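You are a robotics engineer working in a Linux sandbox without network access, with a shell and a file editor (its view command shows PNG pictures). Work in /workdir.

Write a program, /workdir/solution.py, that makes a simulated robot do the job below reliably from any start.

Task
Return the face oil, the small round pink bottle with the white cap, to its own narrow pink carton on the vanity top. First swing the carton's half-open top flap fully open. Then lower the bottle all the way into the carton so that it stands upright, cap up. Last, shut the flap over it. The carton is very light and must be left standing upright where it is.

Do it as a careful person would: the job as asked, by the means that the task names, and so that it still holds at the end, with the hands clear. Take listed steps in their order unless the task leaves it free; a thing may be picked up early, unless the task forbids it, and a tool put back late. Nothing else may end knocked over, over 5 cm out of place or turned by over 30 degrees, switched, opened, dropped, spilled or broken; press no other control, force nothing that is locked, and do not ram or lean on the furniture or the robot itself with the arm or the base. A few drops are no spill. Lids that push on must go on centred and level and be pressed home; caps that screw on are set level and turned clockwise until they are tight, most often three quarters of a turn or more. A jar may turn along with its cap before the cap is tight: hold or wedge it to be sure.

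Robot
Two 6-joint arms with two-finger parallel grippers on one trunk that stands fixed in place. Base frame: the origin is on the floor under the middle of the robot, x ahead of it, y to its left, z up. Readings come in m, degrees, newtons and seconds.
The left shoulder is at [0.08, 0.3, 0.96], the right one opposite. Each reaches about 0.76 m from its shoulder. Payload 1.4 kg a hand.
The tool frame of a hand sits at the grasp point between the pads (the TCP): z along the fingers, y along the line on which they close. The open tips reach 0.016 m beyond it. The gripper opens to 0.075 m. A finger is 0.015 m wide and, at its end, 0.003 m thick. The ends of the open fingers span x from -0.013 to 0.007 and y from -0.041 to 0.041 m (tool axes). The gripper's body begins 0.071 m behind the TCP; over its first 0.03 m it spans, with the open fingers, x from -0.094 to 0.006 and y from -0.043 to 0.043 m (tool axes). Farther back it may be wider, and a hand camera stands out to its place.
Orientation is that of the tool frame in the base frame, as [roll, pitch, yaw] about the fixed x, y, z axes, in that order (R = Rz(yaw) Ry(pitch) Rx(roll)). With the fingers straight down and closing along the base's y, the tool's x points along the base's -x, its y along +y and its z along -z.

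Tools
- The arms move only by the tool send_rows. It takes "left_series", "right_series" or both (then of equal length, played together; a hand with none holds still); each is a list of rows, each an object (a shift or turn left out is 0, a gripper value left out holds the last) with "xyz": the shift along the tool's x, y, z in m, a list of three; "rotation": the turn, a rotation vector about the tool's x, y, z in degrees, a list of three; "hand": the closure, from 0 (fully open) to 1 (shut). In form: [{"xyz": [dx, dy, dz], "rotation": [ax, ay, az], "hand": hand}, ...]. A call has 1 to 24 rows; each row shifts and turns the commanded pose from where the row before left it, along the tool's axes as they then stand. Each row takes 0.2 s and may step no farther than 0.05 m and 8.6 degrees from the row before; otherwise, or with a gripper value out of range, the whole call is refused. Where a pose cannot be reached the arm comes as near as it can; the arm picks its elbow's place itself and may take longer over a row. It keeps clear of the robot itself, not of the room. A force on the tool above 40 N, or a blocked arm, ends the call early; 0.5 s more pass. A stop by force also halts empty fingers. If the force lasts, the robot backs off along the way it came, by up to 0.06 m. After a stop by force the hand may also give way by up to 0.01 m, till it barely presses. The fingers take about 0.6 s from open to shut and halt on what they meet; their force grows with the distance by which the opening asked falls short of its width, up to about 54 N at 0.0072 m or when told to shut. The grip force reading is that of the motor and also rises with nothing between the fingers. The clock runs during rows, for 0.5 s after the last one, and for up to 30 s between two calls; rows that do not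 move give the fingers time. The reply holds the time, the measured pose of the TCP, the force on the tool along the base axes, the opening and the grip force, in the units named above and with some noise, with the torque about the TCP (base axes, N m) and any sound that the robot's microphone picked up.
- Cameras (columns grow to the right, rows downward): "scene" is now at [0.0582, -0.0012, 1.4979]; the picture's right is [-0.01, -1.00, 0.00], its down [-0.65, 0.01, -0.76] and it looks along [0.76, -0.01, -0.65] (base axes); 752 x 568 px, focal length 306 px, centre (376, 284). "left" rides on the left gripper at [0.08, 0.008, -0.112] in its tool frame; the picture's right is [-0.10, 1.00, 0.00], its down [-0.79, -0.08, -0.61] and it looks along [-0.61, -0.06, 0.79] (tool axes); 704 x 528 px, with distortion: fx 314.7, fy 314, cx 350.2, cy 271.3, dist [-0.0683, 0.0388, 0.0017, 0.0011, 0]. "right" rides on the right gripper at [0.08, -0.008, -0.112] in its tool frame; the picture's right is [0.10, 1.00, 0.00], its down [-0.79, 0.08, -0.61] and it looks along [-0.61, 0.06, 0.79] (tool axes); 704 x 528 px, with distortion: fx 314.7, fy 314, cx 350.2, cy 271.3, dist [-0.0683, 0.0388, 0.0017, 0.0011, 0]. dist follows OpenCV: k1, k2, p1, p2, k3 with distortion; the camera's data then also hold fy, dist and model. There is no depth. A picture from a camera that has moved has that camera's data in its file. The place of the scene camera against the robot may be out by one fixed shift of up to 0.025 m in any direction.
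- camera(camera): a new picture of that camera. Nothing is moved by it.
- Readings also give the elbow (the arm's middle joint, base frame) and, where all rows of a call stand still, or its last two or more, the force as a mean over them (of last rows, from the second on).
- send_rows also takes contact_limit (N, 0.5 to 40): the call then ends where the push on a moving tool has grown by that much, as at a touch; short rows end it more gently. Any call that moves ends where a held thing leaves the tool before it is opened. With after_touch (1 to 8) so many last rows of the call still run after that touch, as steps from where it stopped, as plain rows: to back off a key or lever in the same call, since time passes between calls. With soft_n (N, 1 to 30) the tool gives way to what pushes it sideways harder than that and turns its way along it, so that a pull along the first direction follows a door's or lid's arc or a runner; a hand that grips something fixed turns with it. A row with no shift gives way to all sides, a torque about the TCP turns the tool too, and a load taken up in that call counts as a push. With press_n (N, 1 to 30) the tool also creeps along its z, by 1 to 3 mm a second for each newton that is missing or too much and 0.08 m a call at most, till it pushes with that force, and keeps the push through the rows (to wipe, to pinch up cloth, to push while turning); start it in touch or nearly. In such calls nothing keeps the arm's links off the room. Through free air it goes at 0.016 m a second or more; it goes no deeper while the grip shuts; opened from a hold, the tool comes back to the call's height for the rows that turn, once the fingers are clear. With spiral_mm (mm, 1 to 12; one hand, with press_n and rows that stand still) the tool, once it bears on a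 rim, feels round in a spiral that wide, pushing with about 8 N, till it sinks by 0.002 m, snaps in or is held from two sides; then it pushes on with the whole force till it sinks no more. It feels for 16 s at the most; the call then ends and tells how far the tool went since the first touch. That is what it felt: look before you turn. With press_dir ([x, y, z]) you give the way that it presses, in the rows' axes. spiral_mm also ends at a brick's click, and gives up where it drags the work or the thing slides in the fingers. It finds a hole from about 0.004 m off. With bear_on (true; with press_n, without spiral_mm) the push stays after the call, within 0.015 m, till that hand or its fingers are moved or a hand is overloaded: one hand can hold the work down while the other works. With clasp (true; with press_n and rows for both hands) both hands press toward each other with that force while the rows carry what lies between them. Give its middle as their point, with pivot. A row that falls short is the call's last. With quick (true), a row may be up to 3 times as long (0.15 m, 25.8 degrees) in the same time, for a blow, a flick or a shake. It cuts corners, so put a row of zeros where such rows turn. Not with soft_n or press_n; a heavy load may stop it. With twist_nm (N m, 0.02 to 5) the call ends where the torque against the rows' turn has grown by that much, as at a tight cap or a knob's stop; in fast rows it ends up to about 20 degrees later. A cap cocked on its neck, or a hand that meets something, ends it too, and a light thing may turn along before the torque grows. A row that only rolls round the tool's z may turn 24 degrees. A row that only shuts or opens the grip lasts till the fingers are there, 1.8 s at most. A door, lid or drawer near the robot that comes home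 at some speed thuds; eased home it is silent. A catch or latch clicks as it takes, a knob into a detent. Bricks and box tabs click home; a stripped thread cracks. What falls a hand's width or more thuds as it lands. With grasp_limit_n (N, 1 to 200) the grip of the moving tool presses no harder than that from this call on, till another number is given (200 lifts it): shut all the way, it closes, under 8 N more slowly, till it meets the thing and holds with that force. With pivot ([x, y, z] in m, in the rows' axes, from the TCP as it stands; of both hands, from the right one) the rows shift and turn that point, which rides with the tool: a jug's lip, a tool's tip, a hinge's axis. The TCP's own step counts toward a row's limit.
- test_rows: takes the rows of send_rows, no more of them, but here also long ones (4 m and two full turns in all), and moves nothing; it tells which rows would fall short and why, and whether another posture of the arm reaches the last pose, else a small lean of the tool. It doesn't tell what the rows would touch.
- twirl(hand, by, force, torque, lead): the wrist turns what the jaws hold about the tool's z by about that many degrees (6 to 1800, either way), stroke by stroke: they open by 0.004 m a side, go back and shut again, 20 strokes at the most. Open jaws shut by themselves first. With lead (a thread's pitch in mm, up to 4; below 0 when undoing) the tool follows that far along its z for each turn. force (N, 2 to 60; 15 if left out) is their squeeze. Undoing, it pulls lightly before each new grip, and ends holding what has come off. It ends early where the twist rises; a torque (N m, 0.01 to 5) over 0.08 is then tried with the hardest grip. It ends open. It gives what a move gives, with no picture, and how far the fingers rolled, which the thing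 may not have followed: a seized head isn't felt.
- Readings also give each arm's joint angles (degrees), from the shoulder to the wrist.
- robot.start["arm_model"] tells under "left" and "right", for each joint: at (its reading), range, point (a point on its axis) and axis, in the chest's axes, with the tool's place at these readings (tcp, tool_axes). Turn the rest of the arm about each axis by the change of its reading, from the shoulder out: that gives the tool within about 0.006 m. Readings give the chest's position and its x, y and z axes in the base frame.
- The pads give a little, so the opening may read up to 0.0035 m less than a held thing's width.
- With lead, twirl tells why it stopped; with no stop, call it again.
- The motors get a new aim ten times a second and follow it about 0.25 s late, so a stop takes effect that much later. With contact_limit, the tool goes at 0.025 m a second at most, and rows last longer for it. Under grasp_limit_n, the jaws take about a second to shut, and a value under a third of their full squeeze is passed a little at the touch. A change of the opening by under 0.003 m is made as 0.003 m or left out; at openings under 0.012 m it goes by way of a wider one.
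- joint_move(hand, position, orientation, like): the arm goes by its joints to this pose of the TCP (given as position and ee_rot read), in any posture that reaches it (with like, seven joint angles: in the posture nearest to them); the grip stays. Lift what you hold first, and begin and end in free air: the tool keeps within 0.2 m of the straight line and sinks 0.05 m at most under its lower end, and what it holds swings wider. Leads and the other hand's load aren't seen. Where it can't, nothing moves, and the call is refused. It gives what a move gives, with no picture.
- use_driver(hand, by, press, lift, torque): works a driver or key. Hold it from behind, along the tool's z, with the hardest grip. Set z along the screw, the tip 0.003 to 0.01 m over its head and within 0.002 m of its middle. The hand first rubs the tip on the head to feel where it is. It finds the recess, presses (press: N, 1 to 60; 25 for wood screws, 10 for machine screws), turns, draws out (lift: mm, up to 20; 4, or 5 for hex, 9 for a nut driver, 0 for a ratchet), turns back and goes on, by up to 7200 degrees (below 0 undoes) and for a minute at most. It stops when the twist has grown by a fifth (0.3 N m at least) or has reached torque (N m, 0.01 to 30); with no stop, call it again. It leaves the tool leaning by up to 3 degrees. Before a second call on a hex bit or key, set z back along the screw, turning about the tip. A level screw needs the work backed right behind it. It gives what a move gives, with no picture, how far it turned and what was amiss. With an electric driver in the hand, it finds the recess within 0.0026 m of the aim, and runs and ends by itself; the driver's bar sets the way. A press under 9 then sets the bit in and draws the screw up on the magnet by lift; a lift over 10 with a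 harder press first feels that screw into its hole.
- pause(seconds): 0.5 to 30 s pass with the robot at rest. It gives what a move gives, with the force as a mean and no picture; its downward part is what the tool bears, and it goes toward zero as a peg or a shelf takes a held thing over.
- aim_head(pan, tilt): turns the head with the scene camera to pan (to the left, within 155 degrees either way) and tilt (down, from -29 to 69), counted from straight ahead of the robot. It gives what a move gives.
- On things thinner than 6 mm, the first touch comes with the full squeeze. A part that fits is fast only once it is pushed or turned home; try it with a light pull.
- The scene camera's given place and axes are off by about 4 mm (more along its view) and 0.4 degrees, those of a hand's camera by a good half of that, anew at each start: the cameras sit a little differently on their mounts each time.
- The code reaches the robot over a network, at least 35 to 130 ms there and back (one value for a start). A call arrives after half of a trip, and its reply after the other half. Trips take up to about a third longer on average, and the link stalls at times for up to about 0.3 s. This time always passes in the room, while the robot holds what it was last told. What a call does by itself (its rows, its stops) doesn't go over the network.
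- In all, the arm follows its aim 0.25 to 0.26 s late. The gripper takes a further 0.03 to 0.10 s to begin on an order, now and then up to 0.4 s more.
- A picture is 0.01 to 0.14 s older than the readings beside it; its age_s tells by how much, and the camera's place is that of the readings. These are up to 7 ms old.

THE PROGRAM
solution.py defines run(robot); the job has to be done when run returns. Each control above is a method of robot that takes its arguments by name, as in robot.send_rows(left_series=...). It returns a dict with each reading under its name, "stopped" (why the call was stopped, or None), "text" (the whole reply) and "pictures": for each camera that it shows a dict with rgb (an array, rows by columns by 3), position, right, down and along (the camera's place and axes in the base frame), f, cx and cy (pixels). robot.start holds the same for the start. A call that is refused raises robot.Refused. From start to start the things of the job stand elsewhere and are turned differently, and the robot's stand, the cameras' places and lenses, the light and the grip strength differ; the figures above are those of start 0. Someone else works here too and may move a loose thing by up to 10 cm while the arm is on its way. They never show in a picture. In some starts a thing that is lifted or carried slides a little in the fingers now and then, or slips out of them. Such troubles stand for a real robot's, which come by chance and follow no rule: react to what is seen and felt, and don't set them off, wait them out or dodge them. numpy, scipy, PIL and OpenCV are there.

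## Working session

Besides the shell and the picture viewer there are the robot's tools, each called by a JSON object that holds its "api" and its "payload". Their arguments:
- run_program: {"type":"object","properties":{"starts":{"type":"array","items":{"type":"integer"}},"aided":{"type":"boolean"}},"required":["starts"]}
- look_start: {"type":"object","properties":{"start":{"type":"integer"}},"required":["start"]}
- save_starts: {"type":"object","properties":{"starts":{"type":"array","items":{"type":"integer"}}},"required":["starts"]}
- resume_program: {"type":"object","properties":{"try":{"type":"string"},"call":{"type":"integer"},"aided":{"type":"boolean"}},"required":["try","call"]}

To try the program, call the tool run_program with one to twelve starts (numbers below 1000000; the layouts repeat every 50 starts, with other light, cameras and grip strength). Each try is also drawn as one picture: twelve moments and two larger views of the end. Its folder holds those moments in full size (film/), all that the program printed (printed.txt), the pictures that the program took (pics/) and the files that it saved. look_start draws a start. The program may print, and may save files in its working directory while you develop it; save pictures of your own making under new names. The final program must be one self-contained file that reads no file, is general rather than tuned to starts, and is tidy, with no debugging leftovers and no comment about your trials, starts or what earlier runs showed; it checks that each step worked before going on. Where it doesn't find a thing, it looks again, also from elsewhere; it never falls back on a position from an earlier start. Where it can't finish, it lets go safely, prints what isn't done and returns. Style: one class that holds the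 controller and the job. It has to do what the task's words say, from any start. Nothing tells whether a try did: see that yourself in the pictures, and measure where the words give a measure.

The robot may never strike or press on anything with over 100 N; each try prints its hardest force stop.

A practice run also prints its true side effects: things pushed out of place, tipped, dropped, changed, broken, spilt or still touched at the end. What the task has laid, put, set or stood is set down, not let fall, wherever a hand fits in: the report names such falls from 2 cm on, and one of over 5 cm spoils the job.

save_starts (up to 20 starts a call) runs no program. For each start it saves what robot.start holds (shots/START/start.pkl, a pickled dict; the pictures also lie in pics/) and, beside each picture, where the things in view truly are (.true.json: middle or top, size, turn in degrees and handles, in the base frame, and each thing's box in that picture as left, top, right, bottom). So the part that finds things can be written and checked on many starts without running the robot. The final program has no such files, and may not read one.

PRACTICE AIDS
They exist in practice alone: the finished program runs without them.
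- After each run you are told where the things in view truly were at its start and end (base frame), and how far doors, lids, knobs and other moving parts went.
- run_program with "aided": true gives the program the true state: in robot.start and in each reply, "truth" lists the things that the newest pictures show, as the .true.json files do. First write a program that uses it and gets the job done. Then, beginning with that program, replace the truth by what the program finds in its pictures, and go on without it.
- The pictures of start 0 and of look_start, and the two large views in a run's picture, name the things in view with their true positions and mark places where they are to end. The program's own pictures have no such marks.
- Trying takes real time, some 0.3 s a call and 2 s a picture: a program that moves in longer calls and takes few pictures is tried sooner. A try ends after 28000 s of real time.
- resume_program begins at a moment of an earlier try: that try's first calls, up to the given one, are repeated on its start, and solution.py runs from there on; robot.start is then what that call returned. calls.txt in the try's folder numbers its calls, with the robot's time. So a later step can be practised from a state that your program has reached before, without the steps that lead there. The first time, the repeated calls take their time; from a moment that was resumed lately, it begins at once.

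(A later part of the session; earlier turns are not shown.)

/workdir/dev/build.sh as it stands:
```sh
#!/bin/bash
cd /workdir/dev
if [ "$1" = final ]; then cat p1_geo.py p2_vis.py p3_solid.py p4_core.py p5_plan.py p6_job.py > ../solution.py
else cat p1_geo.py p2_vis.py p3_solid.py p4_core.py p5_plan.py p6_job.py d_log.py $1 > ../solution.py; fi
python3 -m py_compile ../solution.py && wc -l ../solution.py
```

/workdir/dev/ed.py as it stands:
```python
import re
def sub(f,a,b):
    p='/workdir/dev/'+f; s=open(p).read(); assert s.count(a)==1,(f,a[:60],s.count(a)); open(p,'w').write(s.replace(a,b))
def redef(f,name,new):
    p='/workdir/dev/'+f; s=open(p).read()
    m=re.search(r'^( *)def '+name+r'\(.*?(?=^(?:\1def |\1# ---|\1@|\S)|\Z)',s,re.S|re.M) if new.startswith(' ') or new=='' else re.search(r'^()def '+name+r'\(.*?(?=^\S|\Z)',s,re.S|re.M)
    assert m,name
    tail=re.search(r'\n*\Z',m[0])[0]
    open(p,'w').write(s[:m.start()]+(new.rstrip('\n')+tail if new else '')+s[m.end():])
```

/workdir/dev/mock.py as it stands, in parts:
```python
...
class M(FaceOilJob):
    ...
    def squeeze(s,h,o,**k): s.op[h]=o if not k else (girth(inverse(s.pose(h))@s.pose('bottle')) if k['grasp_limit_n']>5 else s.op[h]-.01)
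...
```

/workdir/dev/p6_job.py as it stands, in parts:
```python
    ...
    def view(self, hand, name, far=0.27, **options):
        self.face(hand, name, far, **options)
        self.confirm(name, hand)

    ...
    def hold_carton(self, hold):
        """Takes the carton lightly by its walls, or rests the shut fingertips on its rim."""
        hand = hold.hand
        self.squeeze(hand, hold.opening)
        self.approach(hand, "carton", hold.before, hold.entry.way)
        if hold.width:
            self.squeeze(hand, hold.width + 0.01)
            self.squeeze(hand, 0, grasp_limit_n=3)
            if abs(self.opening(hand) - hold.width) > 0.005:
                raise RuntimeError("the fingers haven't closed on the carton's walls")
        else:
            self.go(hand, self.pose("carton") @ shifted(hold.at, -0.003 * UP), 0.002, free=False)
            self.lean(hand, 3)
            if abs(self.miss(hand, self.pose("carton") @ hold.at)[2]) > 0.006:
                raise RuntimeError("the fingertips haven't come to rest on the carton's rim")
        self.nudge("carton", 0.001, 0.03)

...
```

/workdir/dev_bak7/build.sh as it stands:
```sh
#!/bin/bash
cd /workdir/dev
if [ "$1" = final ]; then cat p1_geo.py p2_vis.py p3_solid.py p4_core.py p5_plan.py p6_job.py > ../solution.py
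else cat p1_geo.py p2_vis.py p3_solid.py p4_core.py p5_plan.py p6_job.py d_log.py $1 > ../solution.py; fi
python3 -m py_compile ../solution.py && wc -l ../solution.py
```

View /workdir/runs/040_start251/film.png

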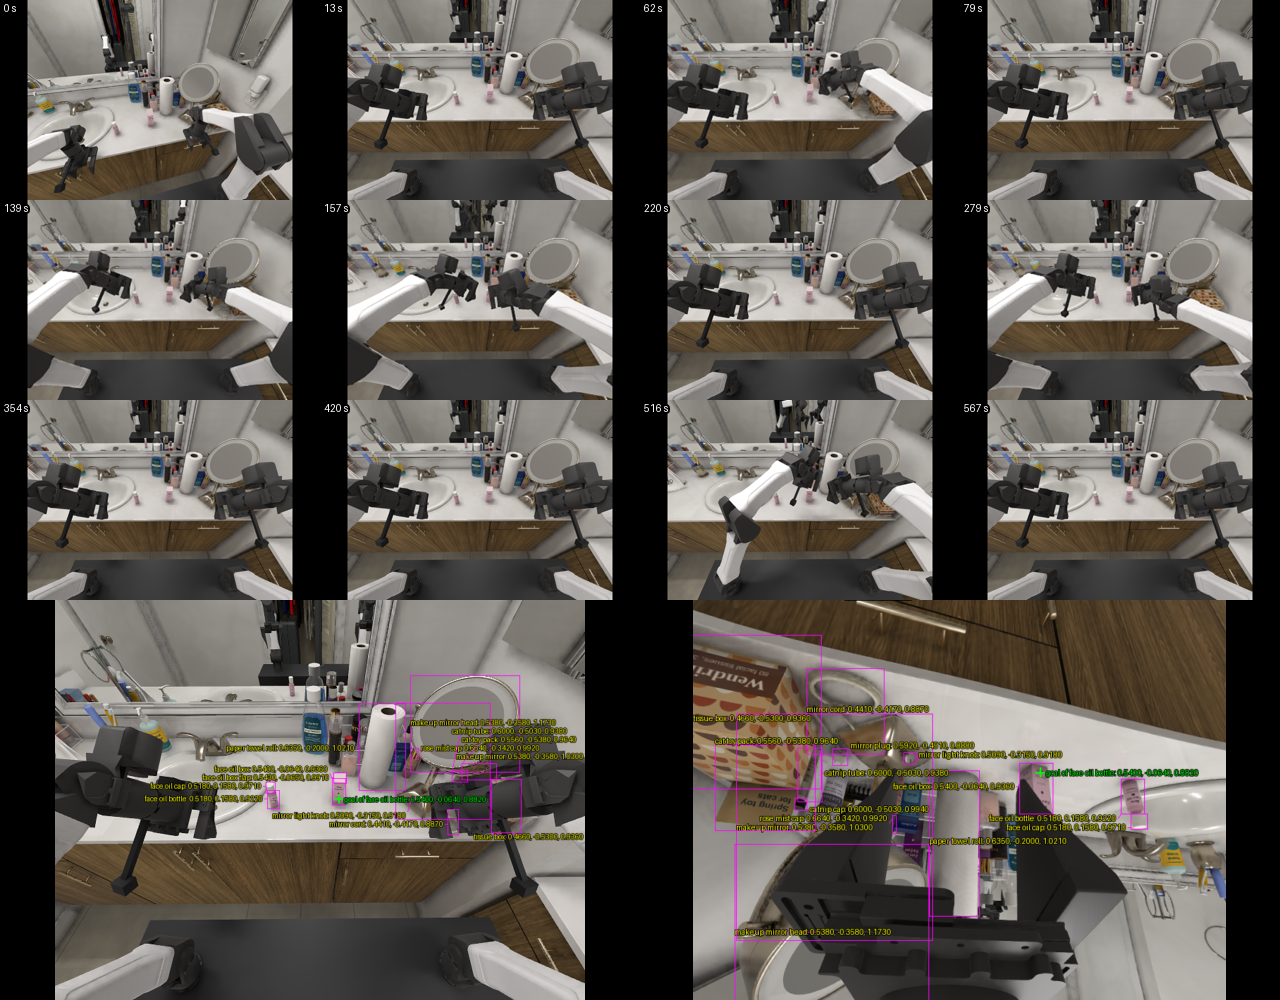

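```bash
cd /workdir; grep -n -B12 -A3 "While opening" runs/040_start239/say.txt | cut -c1-215; grep -H -E "SOUND|STOPPED" runs/040*/say.txt | cut -c1-160
```

```text
12- 31.3 c20   read_flap#8 True {'carton': 161, 'flap': 22} | flap 45.9 box [0.5403 0.0704] -47.1 bot [0.4786 0.1717 0.9225] 0.0 | T flap 45.0 box [0.53, 0.077] -46.0 tilt 0 bot [0.466, 0.177, 0.922] 0
13- 31.3 c20   >> find_bottle
14- 31.3 c20    route left 1 [0.385 0.192 1.058] (-17 40 0) doubt 0.0008
15- 47.4 c22    find#9 left bottle True | flap 45.9 box [0.5405 0.0683] -46.9 bot [0.4785 0.1694 0.9225] 0.0 | T flap 45.0 box [0.53, 0.077] -46.0 tilt 0 bot [0.466, 0.177, 0.922] 0
16-SHIFT open_flap carton [0.014 0.021 0.   ]
17- 47.4 c22  >> open_flap
18- 47.4 c22   PLAN flap c2.7 160 c2.1 grip(90 68 0) push left(-30 71 0)
19- 47.4 c22   route left 1 [0.28 0.27 1.08] (-10 30 0) doubt 0.0011
20- 56.3 c23   >> hold_carton
21- 57.1 c24    squeeze right 0.075 0.075 0.1
22- 57.1 c24    route right 1 [0.514 0.051 0.965] (43 68 0) doubt 0.0008
23- 60.0 c26    look#10 right carton False bot 0.54/91 car 0.43/148 fla 0.07/38 su 4.2* | flap 45.9 box [0.5546 0.089 ] -46.9 bot [0.4785 0.1694 0.9225] 0.0 | T flap 45.0 box [0.53, 0.077] -46.0 tilt 0 bot [0.466, 0
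24:While opening the flap: the carton isn't where it was.
25- 60.0 c26  >> recover
26- 61.6 c27   squeeze left 0.075 0.075 0.0
27- 62.4 c28   squeeze right 0.075 0.075 0.0
--
40- 85.1 c41    route left 1 [0.383 0.17  1.058] (-5 40 0) doubt 0.0006
41- 99.4 c43    find#18 left bottle True | flap 46.0 box [0.541  0.0662] -47.1 bot [0.4793 0.1677 0.9224] 0.0 | T flap 45.0 box [0.53, 0.077] -46.0 tilt 0 bot [0.466, 0.177, 0.922] 0
42- 99.4 c43  >> open_flap
43- 99.4 c43   PLAN flap c2.8 160 c2.2 press(-24 74 -40) push right(102 84 -40)
44- 99.4 c43   route right 1 [ 0.28 -0.27  1.08] (10 30 0) doubt 0.0007
45-110.0 c44   >> hold_carton
46-111.4 c45    squeeze left 0 0.0 40.6
47-111.4 c45    route left 1 [0.518 0.14  1.006] (-71 74 -40) doubt 0.0010
48-115.8 c47    look#19 left carton None bot 0.79/153 fla 0.90/25 su 1.9 | flap 46.0 box [0.541  0.0662] -47.1 bot [0.4793 0.1677 0.9224] 0.0 | T flap 45.0 box [0.53, 0.077] -46.0 tilt 0 bot [0.466, 0.177, 0.922] 0
49-115.8 c48    look#20 scene carton True bot 0.88/36 car 0.78/75 fla 0.87/20 su 0.1 | flap 46.0 box [0.541  0.0663] -47.1 bot [0.4793 0.1677 0.9224] 0.0 | T flap 45.0 box [0.53, 0.077] -46.0 tilt 0 bot [0.466, 0.17
50-118.9 c49    go left [0.5255 0.1188 1.0061] miss [-0.8 -0.7 -1.4] F [-5.0, 0.7, -0.8]
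51-118.9 c50    look#21 left carton False bot 0.69/162 car 0.15/36 fla 0.35/19 su 1.1* | flap 46.0 box [0.541  0.0663] -47.1 bot [0.4793 0.1677 0.9224] 0.0 | T flap 45.0 box [0.53, 0.077] -46.0 tilt 0 bot [0.466, 0.
52:While opening the flap: the carton isn't where it was.
53-118.9 c50  >> recover
54-120.3 c51   squeeze right 0.075 0.075 0.1
55-123.6 c52   go left [0.5039 0.1331 1.0355] miss [-0.5 -0.5 -4.8] F [4.3, -1.0, 0.2]
runs/040_start239/say.txt:583.3 c285    SOUND heard: thud
runs/040_start250/say.txt:361.1 c190    SOUND heard: thud
runs/040_start251/say.txt: 63.2 c24    SOUND heard: thud
```

```bash
cd /workdir/dev; python3 - <<'EOF'
from ed import *
sub('p6_job.py','''        hand = hold.hand
        self.squeeze(hand, hold.opening)
''','''        hand = hold.hand
        self.view(hand, "carton")
        self.squeeze(hand, hold.opening)
''')
EOF
./build.sh final; awk 'length>120' ../solution.py | wc -l; timeout 570 python3 mock.py 0:36 > mock0.out; cat mock0.out | cut -c1-150
```

```text
1739 ../solution.py
0
  0 ok n70 jr10.4 room11.3() f2.4 drop13 f1.7 14s
  1 ok n91 jr10.4 room3.3() f4.4 f1.3 drop16 f1.4 31s
  2 ok n69 jr10.4 room15.3() f2.3 drop13 f1.5 15s
  3 ok n87 jr5.1 room10.0() f3.9 f1.4 drop13 f1.4 33s
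  4 ok n70 jr10.4 room6.9() f3.3 drop16 f1.4 20s
  5 ok n65 jr10.4 room10.0() f2.9 drop15 f1.5 13s
  6 ok n67 jr10.4 room10.0() f2.2 drop16 f1.5 15s
  7 ok n69 jr10.4 room10.0() f2.2 drop13 f1.5 17s
  8 ok n69 jr10.4 room6.5() f4.2 drop15 f1.4 26s
  9 ok n69 jr10.4 room7.0() f3.4 drop14 f1.5 11s
 10 ok n87 jr10.4 room10.0() f4.2 f1.8 drop14 f1.4 22s
 11 ok n68 jr1.8 room10.0() f2.3 drop14 f1.5 12s
 12 ok n94 jr2.2 room5.6() f4.5 f1.3 drop16 f1.4 31s
 13 ok n87 jr10.4 room3.0() f5.4 f5.1 f2.1 drop16 f1.5 44s
 14 ok n75 jr1.8 room10.8() f2.5 drop13 f1.9 14s
 15 ok n70 jr10.4 room10.0() f2.5 drop16 f1.7 10s
 16 ok n74 jr10.4 room11.0() f2.9 drop13 f1.8 12s
 17 ok n92 jr10.4 room7.5() f4.3 f1.5 drop15 f1.5 30s
 18 ok n68 jr10.4 room11.8() f2.5 drop13 f1.9 9s
 19 ok n100 jr10.4 room9.9() finf f4.0 PARK f4.0 f1.4 drop16 f1.4 69s
 20 ok n67 jr10.4 room6.9() f3.9 drop15 f1.5 15s
 21 ok n66 jr10.4 room8.7() f2.4 drop15 f1.6 12s
 22 ok n87 jr10.4 room1.8() f4.8 f1.4 drop16 f1.4 43s
 23 ok n90 jr10.4 room10.0() f3.9 f1.4 drop13 f1.4 36s
 24 ok n68 jr10.4 room7.6() f3.1 drop14 f1.5 17s
 25 ok n91 jr8.4 room7.1() f5.5 f4.9 f1.7 drop15 f1.4 53s
 26 ok n76 jr1.8 room8.7() f3.7 drop13 f1.4 20s
 27 ok n103 jr10.4 room0.8() finf f7.3 PARK f7.3 f7.3 f2.2 drop17 f1.4 69s
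 28 ok n107 jr2.2 room0.0() finf f6.9 PARK f6.9 f6.9 f1.8 drop17 f1.4 109s
 29 ok n66 jr1.5 room10.0() f2.6 drop16 f1.5 18s
 30 ok n72 jr0.8 room17.3() f4.3 drop13 f1.4 28s
 31 ok n65 jr10.4 room8.5() f2.3 drop13 f1.5 15s
 32 ok n73 jr10.1 room13.8() f3.7 drop14 f1.4 20s
 33 ok n89 jr4.8 room3.0() f6.4 f6.0 f2.8 drop18 f1.4 70s
 34 ok n71 jr10.4 room4.6() f3.2 drop13 f1.4 15s
 35 ok n70 jr10.4 room7.3() f3.2 drop13 f1.5 15s
```

```bash
cd /workdir/dev; timeout 570 python3 mock.py 36:50 > mock1.out; cat mock1.out | cut -c1-150; cat p2_vis.py | sed -n 1,330p
```

```text
 36 ok n68 jr10.4 room4.9() f2.7 drop13 f3.4 10s
 37 ok n65 jr10.4 room9.0() f3.1 drop15 f1.8 12s
 38 ok n70 jr10.4 room14.5() f3.9 drop13 f1.4 20s
 39 ok n66 jr10.4 room16.5() f2.9 drop13 f1.5 16s
 40 ok n101 jr1.8 room3.8() finf f5.0 PARK f5.0 f1.8 drop14 f1.4 44s
 41 ok n69 jr10.4 room14.8() f2.3 drop15 f1.6 14s
 42 ok n69 jr6.9 room8.6() f2.5 drop13 f1.5 15s
 43 ok n73 jr1.8 room7.9() f3.2 drop16 f2.3 11s
 44 ok n83 jr10.4 room10.6() f5.3 f4.1 PARK f4.1 drop16 f1.4 68s
 45 ok n88 jr10.4 room4.6() f4.5 f1.4 drop15 f1.4 39s
 46 ok n69 jr10.4 room0.5() f5.3 f4.6 drop15 f1.5 66s
 47 ok n109 jr10.4 room0.2() f8.6 f5.1 PARK f5.1 f1.4 drop16 f1.4 65s
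 48 ok n77 jr1.8 room4.4() f3.3 drop13 f1.6 19s
 49 ok n67 jr10.4 room10.2() f2.4 drop14 f1.9 13s
# ---------------------------------------------------------------- pictures

BACK, PINK, DARK, CAP, LINING = range(5)
PINKNESS = np.array([0, 1, 0, 0, 0.7])
LIGHTNESS = np.array([0, 0, -1, 0, 0])
RING = np.array([[1, -1, 0], [1, 1, 0], [-1, 1, 0], [-1, -1, 0]]) * [HALF_LONG, HALF_WIDE, 0]
# Flat panels (part, corner, two sides, outer and inner look) and the bottle's drums.
PANELS = [("carton", RING[i], RING[(i + 1) % 4] - RING[i], RIM * UP, PINK, DARK) for i in range(4)] + [
    ("flap", *np.array([[0, -HALF_WIDE, 0], [0, 2 * HALF_WIDE, 0], [-FLAP_LONG, 0, 0]]), PINK, LINING),
    ("flap", *np.array([[-TAB_AT, -TAB_HALF, 0], [0, 2 * TAB_HALF, 0], [0, 0, -TAB_LONG]]), PINK, LINING)]
FLAP_ANGLES = np.arange(0, 161, 4) * DEG
DRUMS = [(BODY_R, 0, SHOULDER, PINK), (CAP_R, SHOULDER, CAP_FOOT, PINK), (CAP_R, CAP_FOOT, BOTTLE_H, CAP)]
BOUNDS = {"carton": np.vstack([RING, RING + RIM * UP]),
          "flap": np.array([[x, y, z] for x in (-FLAP_LONG, 0) for y in (-HALF_WIDE, HALF_WIDE)
                            for z in (-TAB_LONG, 0)]),
          "bottle": np.array([[x, y, z] for x in (-BODY_R, BODY_R) for y in (-BODY_R, BODY_R)
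                              for z in (0, BOTTLE_H)])}


def prepare(data):
    """A picture with its lens, its pose as read, and maps of pinkness and brightness."""
    rgb = data["rgb"].astype(np.float32) + 2
    logs = np.log(cv2.GaussianBlur(rgb, (0, 0), 0.7))
    grey, tint = logs.mean(2), logs[..., ::2] - logs[..., 1:2]
    few = logs[::4, ::4].reshape(-1, 3)
    bright = few.mean(1) > np.median(few.mean(1))
    white = np.median(few[bright].mean(1))
    tints = (few[:, ::2] - few[:, 1:2])[bright & (few.max(1) <= max(np.log(252), white))]
    cast_of_light = np.median(tints, 0)
    for _ in range(3):
        near = np.linalg.norm(tints - cast_of_light, axis=1) < 0.04
        if near.any():
            cast_of_light = tints[near].mean(0)
    along, across = (tint - cast_of_light) @ [0.89, 0.45], (tint - cast_of_light) @ [-0.45, 0.89]
    pink = np.clip((along - 0.02) / 0.12, 0, 1) * np.exp(-(across / (0.025 + 0.25 * np.abs(along))) ** 4)
    pink *= np.clip((0.8 - along) / 0.2, 0, 1) * np.clip((grey - white + 1.5) / 0.4, 0, 1)
    U, _, Vt = np.linalg.svd(np.column_stack([data["right"], data["down"], data["along"]]))
    return SimpleNamespace(
        rgb=rgb, maps=np.dstack([pink, grey - white]).astype(np.float32),
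        hidden=np.zeros(grey.shape, np.float32), size=np.array(grey.shape[::-1]),
        pose=frame(U @ Vt, data["position"]), f=np.array([data["f"], data.get("fy", data["f"])]),
        centre=np.array([data["cx"], data["cy"]]) - 0.5, dist=np.array(data.get("dist", np.zeros(5))))


def project(pic, points):
    z = np.maximum(points[..., 2], 1e-3)
    x, y = np.clip(points[..., 0] / z, -2, 2), np.clip(points[..., 1] / z, -2, 2)
    k1, k2, p1, p2, k3 = pic.dist
    r = x * x + y * y
    return np.stack([x * k + 2 * p1 * x * y + p2 * (r + 2 * x * x),
                     y * k + 2 * p2 * x * y + p1 * (r + 2 * y * y)], -1) * pic.f + pic.centre


def rays(pic, pixels):
    d = np.concatenate([(pixels - pic.centre) / pic.f, np.ones(pixels.shape[:-1] + (1,))], -1)
    for _ in range(3):
        d[..., :2] += (pixels - project(pic, d)) / pic.f
    return d


def sample(image, pixels):
    at = pixels.reshape(len(pixels), -1, 2).astype(np.float32)
    values = cv2.remap(image, at[..., 0], at[..., 1], cv2.INTER_LINEAR, borderMode=cv2.BORDER_REPLICATE)
    return values.reshape(pixels.shape[:-1] + image.shape[2:])


def hide(pic, points, margin):
    """Marks the hull of these points (camera frame) as covered in the picture."""
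    points = points[points[:, 2] > 0.02]
    if len(points) > 2:
        hull = cv2.convexHull(project(pic, points).astype(np.int32))
        cv2.fillConvexPoly(pic.hidden, hull, 1)
        cv2.polylines(pic.hidden, [hull], True, 1, 2 * margin)


def trace(parts, directions):
    """Depth, number and look of the first model surface along each ray."""
    depth = np.full(len(directions), 9.0)
    face, look = np.full(len(directions), -1), np.full(len(directions), BACK)

    def hit(met, t, number, kind):
        met = met & (t > 0.01) & (t < depth)
        depth[met], face[met], look[met] = t[met], number, np.broadcast_to(kind, met.shape)[met]

    for number, (part, corner, one, two, outer, inner) in enumerate(PANELS):
        if part in parts:
            eye, d = inverse(parts[part])[:3, 3] - corner, directions @ parts[part][:3, :3]
            normal = np.cross(one, two)
            if part == "flap" and parts[part][:3, :3] @ unit(normal) @ parts["carton"][:3, 2] > 0.4:
                inner = DARK
            t = -(eye @ normal) / (d @ normal + 1e-15)
            at = (eye + t[:, None] * d) @ np.column_stack([one / (one @ one), two / (two @ two)])
            hit(((at >= 0) & (at <= 1)).all(1), t, number, np.where(d @ normal < 0, outer, inner))
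    if "bottle" in parts:
        eye, d = inverse(parts["bottle"])[:3, 3], directions @ parts["bottle"][:3, :3]
        a, b = (d[:, :2] ** 2).sum(1) + 1e-12, d[:, :2] @ eye[:2]
        for radius, foot, head, kind in DRUMS:
            square = b * b - a * (eye[:2] @ eye[:2] - radius ** 2)
            root = np.sqrt(np.maximum(square, 0))
            ends = (np.array([[foot], [head]]) - eye[2]) / (d[:, 2] + 1e-12)
            enter, leave = np.maximum((-b - root) / a, ends.min(0)), np.minimum((root - b) / a, ends.max(0))
            hit((square > 0) & (enter < leave), enter, len(PANELS) + kind, kind)
    return depth, face, look


def placed(parts, points, names):
    result = np.zeros_like(points)
    for name, T in parts.items():
        result[names == name] = carry(T, points[names == name])
    return result


def model_lines(parts):
    """The straight pieces (part, from, to) of the model's edges and outlines."""
    lines = []
    for part, corner, one, two, _, _ in PANELS:
        if part in parts:
            lines += [(part, corner, corner + two), (part, corner + two, corner + two + one),
                      (part, corner, corner + one) if part == "carton" else (part, corner + one, corner + one + two)]
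    if "bottle" in parts:
        eye = inverse(parts["bottle"])[:3, 3]
        facing, far = np.arctan2(eye[1], eye[0]), np.hypot(*eye[:2]) + 1e-9
        for radius, foot, head in ((BODY_R, 0.004, SHOULDER - 0.005), (CAP_R, CAP_FOOT + 0.001, BOTTLE_H - 0.002)):
            for side in (-1, 1):
                edge = radius * heading(facing + side * np.arccos(min(radius / far, 1)))
                lines.append(("bottle", edge + foot * UP, edge + head * UP))
        for radius, z in ((BODY_R - 0.001, 0.0009), (CAP_R, CAP_FOOT), (CAP_R - 0.0005, BOTTLE_H)):
            for angle in facing + np.array([-48, -24, 0, 24, 48, 132, 156, 180, 204, 228]) * DEG:
                middle, half = radius * heading(angle) + z * UP, 0.21 * radius * heading(angle + np.pi / 2)
                lines.append(("bottle", middle - half, middle + half))
    return lines


def edge_samples(pic, parts, lines, spacing):
    """Points along the lines, each with its pixel and the line's normal there."""
    points, ways, names = [np.zeros((0, 3))], [np.zeros((0, 3))], []
    for part, a, b in lines:
        ends = project(pic, carry(parts[part], [a, b]))
        count = int(min(np.linalg.norm(ends[1] - ends[0]), 600) / spacing + 0.6)
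        points.append(a + np.outer((np.arange(count) + 0.5) / max(count, 1), b - a))
        ways.append(np.tile(unit(b - a), (count, 1)))
        names += [part] * count
    points, names = np.vstack(points), np.array(names, str)
    seen = placed(parts, points, names)
    pixels = project(pic, seen)
    along = project(pic, placed(parts, points + 1e-4 * np.vstack(ways), names)) - pixels
    along /= np.linalg.norm(along, axis=1, keepdims=True) + 1e-12
    return SimpleNamespace(points=points, names=names, seen=seen, pixels=pixels, normals=along[:, ::-1] * [1, -1])


def thing_edges(pic, parts, names, spacing=4):
    """Edge samples of the named parts that the picture should show, with the looks on both sides."""
    edges = edge_samples(pic, parts, [line for line in model_lines(parts) if line[0] in names], spacing)
    beside = edges.pixels[:, None] + np.array([-2.2, -0.9, 0.9, 2.2])[:, None] * edges.normals[:, None]
    _, face, look = (a.reshape(-1, 4) for a in trace(parts, rays(pic, beside.reshape(-1, 2))))
    depth = edges.seen[:, 2]
    keep = (face[:, 0] == face[:, 1]) & (face[:, 2] == face[:, 3]) & (face[:, 1] != face[:, 2]) & (depth > 0.03)
    keep &= trace(parts, edges.seen / np.maximum(depth, 1e-3)[:, None])[0] > depth - 0.004
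    keep &= ((edges.pixels > 5) & (edges.pixels < pic.size - 6)).all(1)
    if keep.any():
        keep &= sample(pic.hidden, edges.pixels[:, None])[:, 0] == 0
    edges.looks = look[:, 1:3]
    return SimpleNamespace(**{name: values[keep] for name, values in vars(edges).items()})


def finger_edges(pic, parts):
    """Edge samples of the camera's own open fingers."""
    lines = []
    for side in (-1, 1):
        inner = [np.array([back, side * OPEN / 2, z]) for z, back, _, _ in FINGER[:4]]
        outer = [np.array([belly, side * (OPEN / 2 + thick), z]) for z, _, belly, thick in FINGER[:5]]
        inner[0] = 0.6 * inner[0] + 0.4 * inner[1]
        for chain in (inner[::-side], outer[::side]):
            lines += [("tool", a, b) for a, b in zip(chain, chain[1:])]
    edges = edge_samples(pic, parts, lines, 3)
    edges.looks = np.tile([DARK, BACK], (len(edges.points), 1))
    return edges


def match_edges(pic, edges, reach):
    """For each sample, how far along its normal the fitting picture edge lies, and how clear it is."""
    pad = 6
    steps = np.arange(-2 * reach - pad, 2 * reach + pad + 1) / 2
    aside = np.array([-1.2, 0, 1.2])[:, None] * (edges.normals[:, ::-1] * [-1, 1])[:, None, None]
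    grid = edges.pixels[:, None, None] + steps[:, None, None] * edges.normals[:, None, None] + aside
    middle = np.arange(pad, len(steps) - pad)
    offsets, rows = steps[middle], np.arange(len(grid))

    def jump(image, width):
        total = np.cumsum(sample(image, grid).mean(2), 1)
        after, before = total[:, middle + width] - total[:, middle], total[:, middle - 1] - total[:, middle - width - 1]
        return (after - before) / width

    change, colour = jump(pic.maps, 5), jump(pic.rgb, 2)
    pinker, lighter = np.diff(PINKNESS[edges.looks]), np.diff(LIGHTNESS[edges.looks])
    plain = ((np.abs(pinker) < 0.5) & (lighter == 0))[:, 0]
    score = np.where(lighter != 0, lighter * change[..., 1], 1.5 * np.sign(pinker) * change[..., 0])
    score[plain] = np.linalg.norm(colour[plain], axis=2) / 40 * (reach <= 3)
    best = np.argmax(score * np.exp(-0.35 * (offsets / reach) ** 2), 1)
    clear = np.clip(score[rows, best], 0, 1)
    slope = np.maximum(np.einsum("nkc,nc->nk", colour, jump(pic.rgb, 5)[rows, best]), 0)
    slope *= np.exp(-0.5 * ((offsets - offsets[best, None]) / 1.6) ** 2)
    peak = np.maximum(slope - 0.5 * slope.max(1, keepdims=True), 0) + 1e-9
    return peak @ offsets / peak.sum(1), np.where(clear > 0.15, clear, 0) * np.where(plain, 0.6, 1)


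def pixel_shifts(pic, place, x, free, points, names):
    """Derivatives of the points' pixels by the free entries of the state."""
    base = project(pic, placed(place(x), points, names))
    slopes = np.zeros(base.shape + (len(x),))
    for i in free:
        moved = x.copy()
        moved[i] += 1e-6
        slopes[..., i] = (project(pic, placed(place(moved), points, names)) - base) / 1e-6
    return slopes


def fit_edges(pic, place, outline, free, prior, spread, x, reaches):
    """Iterated Kalman update of the state from the edges; place(x) gives the parts in the camera frame."""
    known = np.linalg.inv(spread)
    fit = SimpleNamespace(x=prior, spread=spread, support={}, count={}, surprise=0.0)
    for reach in reaches:
        edges = outline(place(x))
        if len(edges.points) < 6:
            return fit
        offsets, clear = match_edges(pic, edges, reach)
        J = np.einsum("nci,nc->ni", pixel_shifts(pic, place, x, free, edges.points, edges.names), edges.normals)
        step = np.zeros(len(x))
        for scale in np.geomspace(0.7 * reach, max(0.5, reach / 5), 5):
            weight = clear / (1 + ((J @ step - offsets) / scale) ** 2) ** 1.5 / max(1, reach / 3) ** 2
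            sure = J.T @ (J * weight[:, None]) + known
            step = np.linalg.solve(sure, J.T @ (weight * offsets) + known @ (prior - x))
        x = x + step
    good = (clear > 0) * np.exp(-0.5 * ((offsets - J @ step) / 0.8) ** 2)
    for name in set(edges.names):
        fit.support[name], fit.count[name] = good[edges.names == name].mean(), np.sum(edges.names == name)
    fit.x, fit.spread, fit.surprise = x, np.linalg.inv(sure), np.sqrt((x - prior) @ known @ (x - prior))
    return fit


def slide(pic, parts, reach):
    """Slides the model's picture over the real one; gives the best shift in pixels and its score."""
    corners = project(pic, np.vstack([carry(T, BOUNDS[name]) for name, T in parts.items()]))
    low, high = np.maximum(corners.min(0), -60), np.minimum(corners.max(0), pic.size + 60)
    if (high - low < 4).any():
        return np.zeros(2), 0.0
    step = max(1, int(max(high - low) / 55))
    band, reach = max(2, int(0.06 * max(high - low) / step)), int(reach / step) + 1
    low, high = (low // step).astype(int) - band - 1, (high // step).astype(int) + band + 2
    grid = np.stack(np.meshgrid(np.arange(low[0], high[0]), np.arange(low[1], high[1])), -1) * step + (step - 1) / 2
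    look = trace(parts, rays(pic, grid.reshape(-1, 2)))[2].reshape(grid.shape[:2])
    near = cv2.dilate((look != BACK).astype(np.uint8), np.ones((2 * band + 1,) * 2, np.uint8)) > 0
    model = np.dstack([np.select([look == PINK, look == LINING, near], [1.0, 0.2, -1.0], 0),
                       np.select([look == DARK, look == PINK, look == CAP], [1.0, -0.3, -1.0], 0)])
    corner, size = (low - reach) * step, high - low + 2 * reach
    cut = np.float32([[1, 0, -corner[0]], [0, 1, -corner[1]]])
    maps, free = (cv2.warpAffine(image, cut, tuple(int(n) for n in size * step), flags=cv2.INTER_NEAREST)
                  for image in (pic.maps, 1 - pic.hidden))
    real = np.dstack([np.minimum(1.5 * maps[..., 0], 1) - 0.4, 1.3 * np.clip(-2 * maps[..., 1] - 1.4, 0, 1) - 0.3])
    real = cv2.resize(real * free[..., None], tuple(int(n) for n in size), interpolation=cv2.INTER_AREA)
    scores = cv2.matchTemplate(real, model.astype(np.float32), cv2.TM_CCORR) / max(np.sum(look != BACK), 1)
    best = np.unravel_index(np.argmax(scores), scores.shape)
    return (np.array(best[::-1]) - reach) * step, scores[best]


def flap_colours(pic, parts):
    """For each of the FLAP_ANGLES, how much better the colours fit with the flap there than with none, in flaps."""
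    flaps = [parts["carton"] @ flap_frame(angle) for angle in FLAP_ANGLES]
    corners = project(pic, np.vstack([carry(T, BOUNDS["flap"]) for T in flaps]))
    low, high = np.clip(corners.min(0), 0, pic.size - 1), np.clip(corners.max(0), 0, pic.size - 1)
    grid = np.stack(np.meshgrid(*np.linspace(low, high, 70).T), -1)
    maps, free = sample(pic.maps, grid).reshape(-1, 2), sample(pic.hidden, grid).ravel() == 0
    pink, dark = np.minimum(1.5 * maps[:, 0], 1), np.clip(-2 * maps[:, 1] - 1.4, 0, 1)
    fitting = np.array([0.5 - pink, pink - 0.5, 0.5 - pink + dark - 0.3, 0.5 - pink, pink - 0.2]) * free
    directions, bare = rays(pic, grid.reshape(-1, 2)), {name: T for name, T in parts.items() if name != "flap"}
    scores = np.array([fitting[trace(some, directions)[2], np.arange(len(pink))].mean()
                       for some in [bare] + [dict(bare, flap=T) for T in flaps]])
    return (scores[1:] - scores[0]) * np.prod((high - low) / pic.f * flaps[0][2, 3]) / (2 * HALF_WIDE * FLAP_LONG)


def peaks(values, count):
    return [i for i in np.argsort(-values) if values[i] == values[max(i - 2, 0):i + 3].max()][:count]


def pink_spots(pic, size):
    """Middles (pixels) of the pink patches of about that size, the plainest first."""
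    blurred = cv2.GaussianBlur(pic.maps[..., 0] * (1 - pic.hidden), (0, 0), size)
    highest = cv2.dilate(blurred, np.ones((4 * size - 1,) * 2, np.uint8))
    rows, columns = np.nonzero((blurred == highest) & (blurred > 0.25))
    return np.column_stack([columns, rows])[np.argsort(-blurred[rows, columns])].astype(float)


def find_roll(pic, lens):
    """Pixel of the paper roll's top, a dark hole in a white ring over a white wall, with the score of the match."""
    def seen(points):
        maps = sample(pic.maps, project(pic, carry(inverse(lens), points)))
        return np.exp(np.minimum(maps[..., 1], 0)), 1 - maps[..., 0]

    step = 0.004
    level = np.stack(np.broadcast_arrays(*np.mgrid[0.4:0.92:step, -0.6:0.1:step], ROLL_TOP), -1)
    toward = (lens[:3, 3] - level) * [1, 1, 0]
    toward /= np.linalg.norm(toward, axis=2, keepdims=True)
    wall = np.min([np.multiply(*seen(level + 0.045 * toward + aside * np.cross(UP, toward) - down * UP))
                   for down in np.arange(0.03, 0.2, 0.02) for aside in (-0.02, 0, 0.02)], 0)
    light, plain = seen(level)
    far = np.hypot(*np.mgrid[-12:13, -12:13]) * step
    hole, ring = far < 0.015, (far > 0.028) & (far < 0.042)
    white = np.minimum(cv2.erode(light * plain, ring.astype(np.uint8)), 1.3 * wall)
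    score = cv2.GaussianBlur(white - cv2.filter2D(light, -1, hole / hole.sum()), (0, 0), 1)
    best = np.unravel_index(np.argmax(score), score.shape)
    return project(pic, carry(inverse(lens), level[best])), score[best]
```

```bash
cd /workdir; grep -c "class " solution.py; tail -5 solution.py; md5sum solution.py; cp -r dev dev_bak8
```

```text
1
        print("Not done: " + ", ".join(words for words, _ in steps) + "." if steps else "Done.")


def run(robot):
    FaceOilJob(robot).run()
eb20c98ea9213f79462dbe83ae3150e8  solution.py
```

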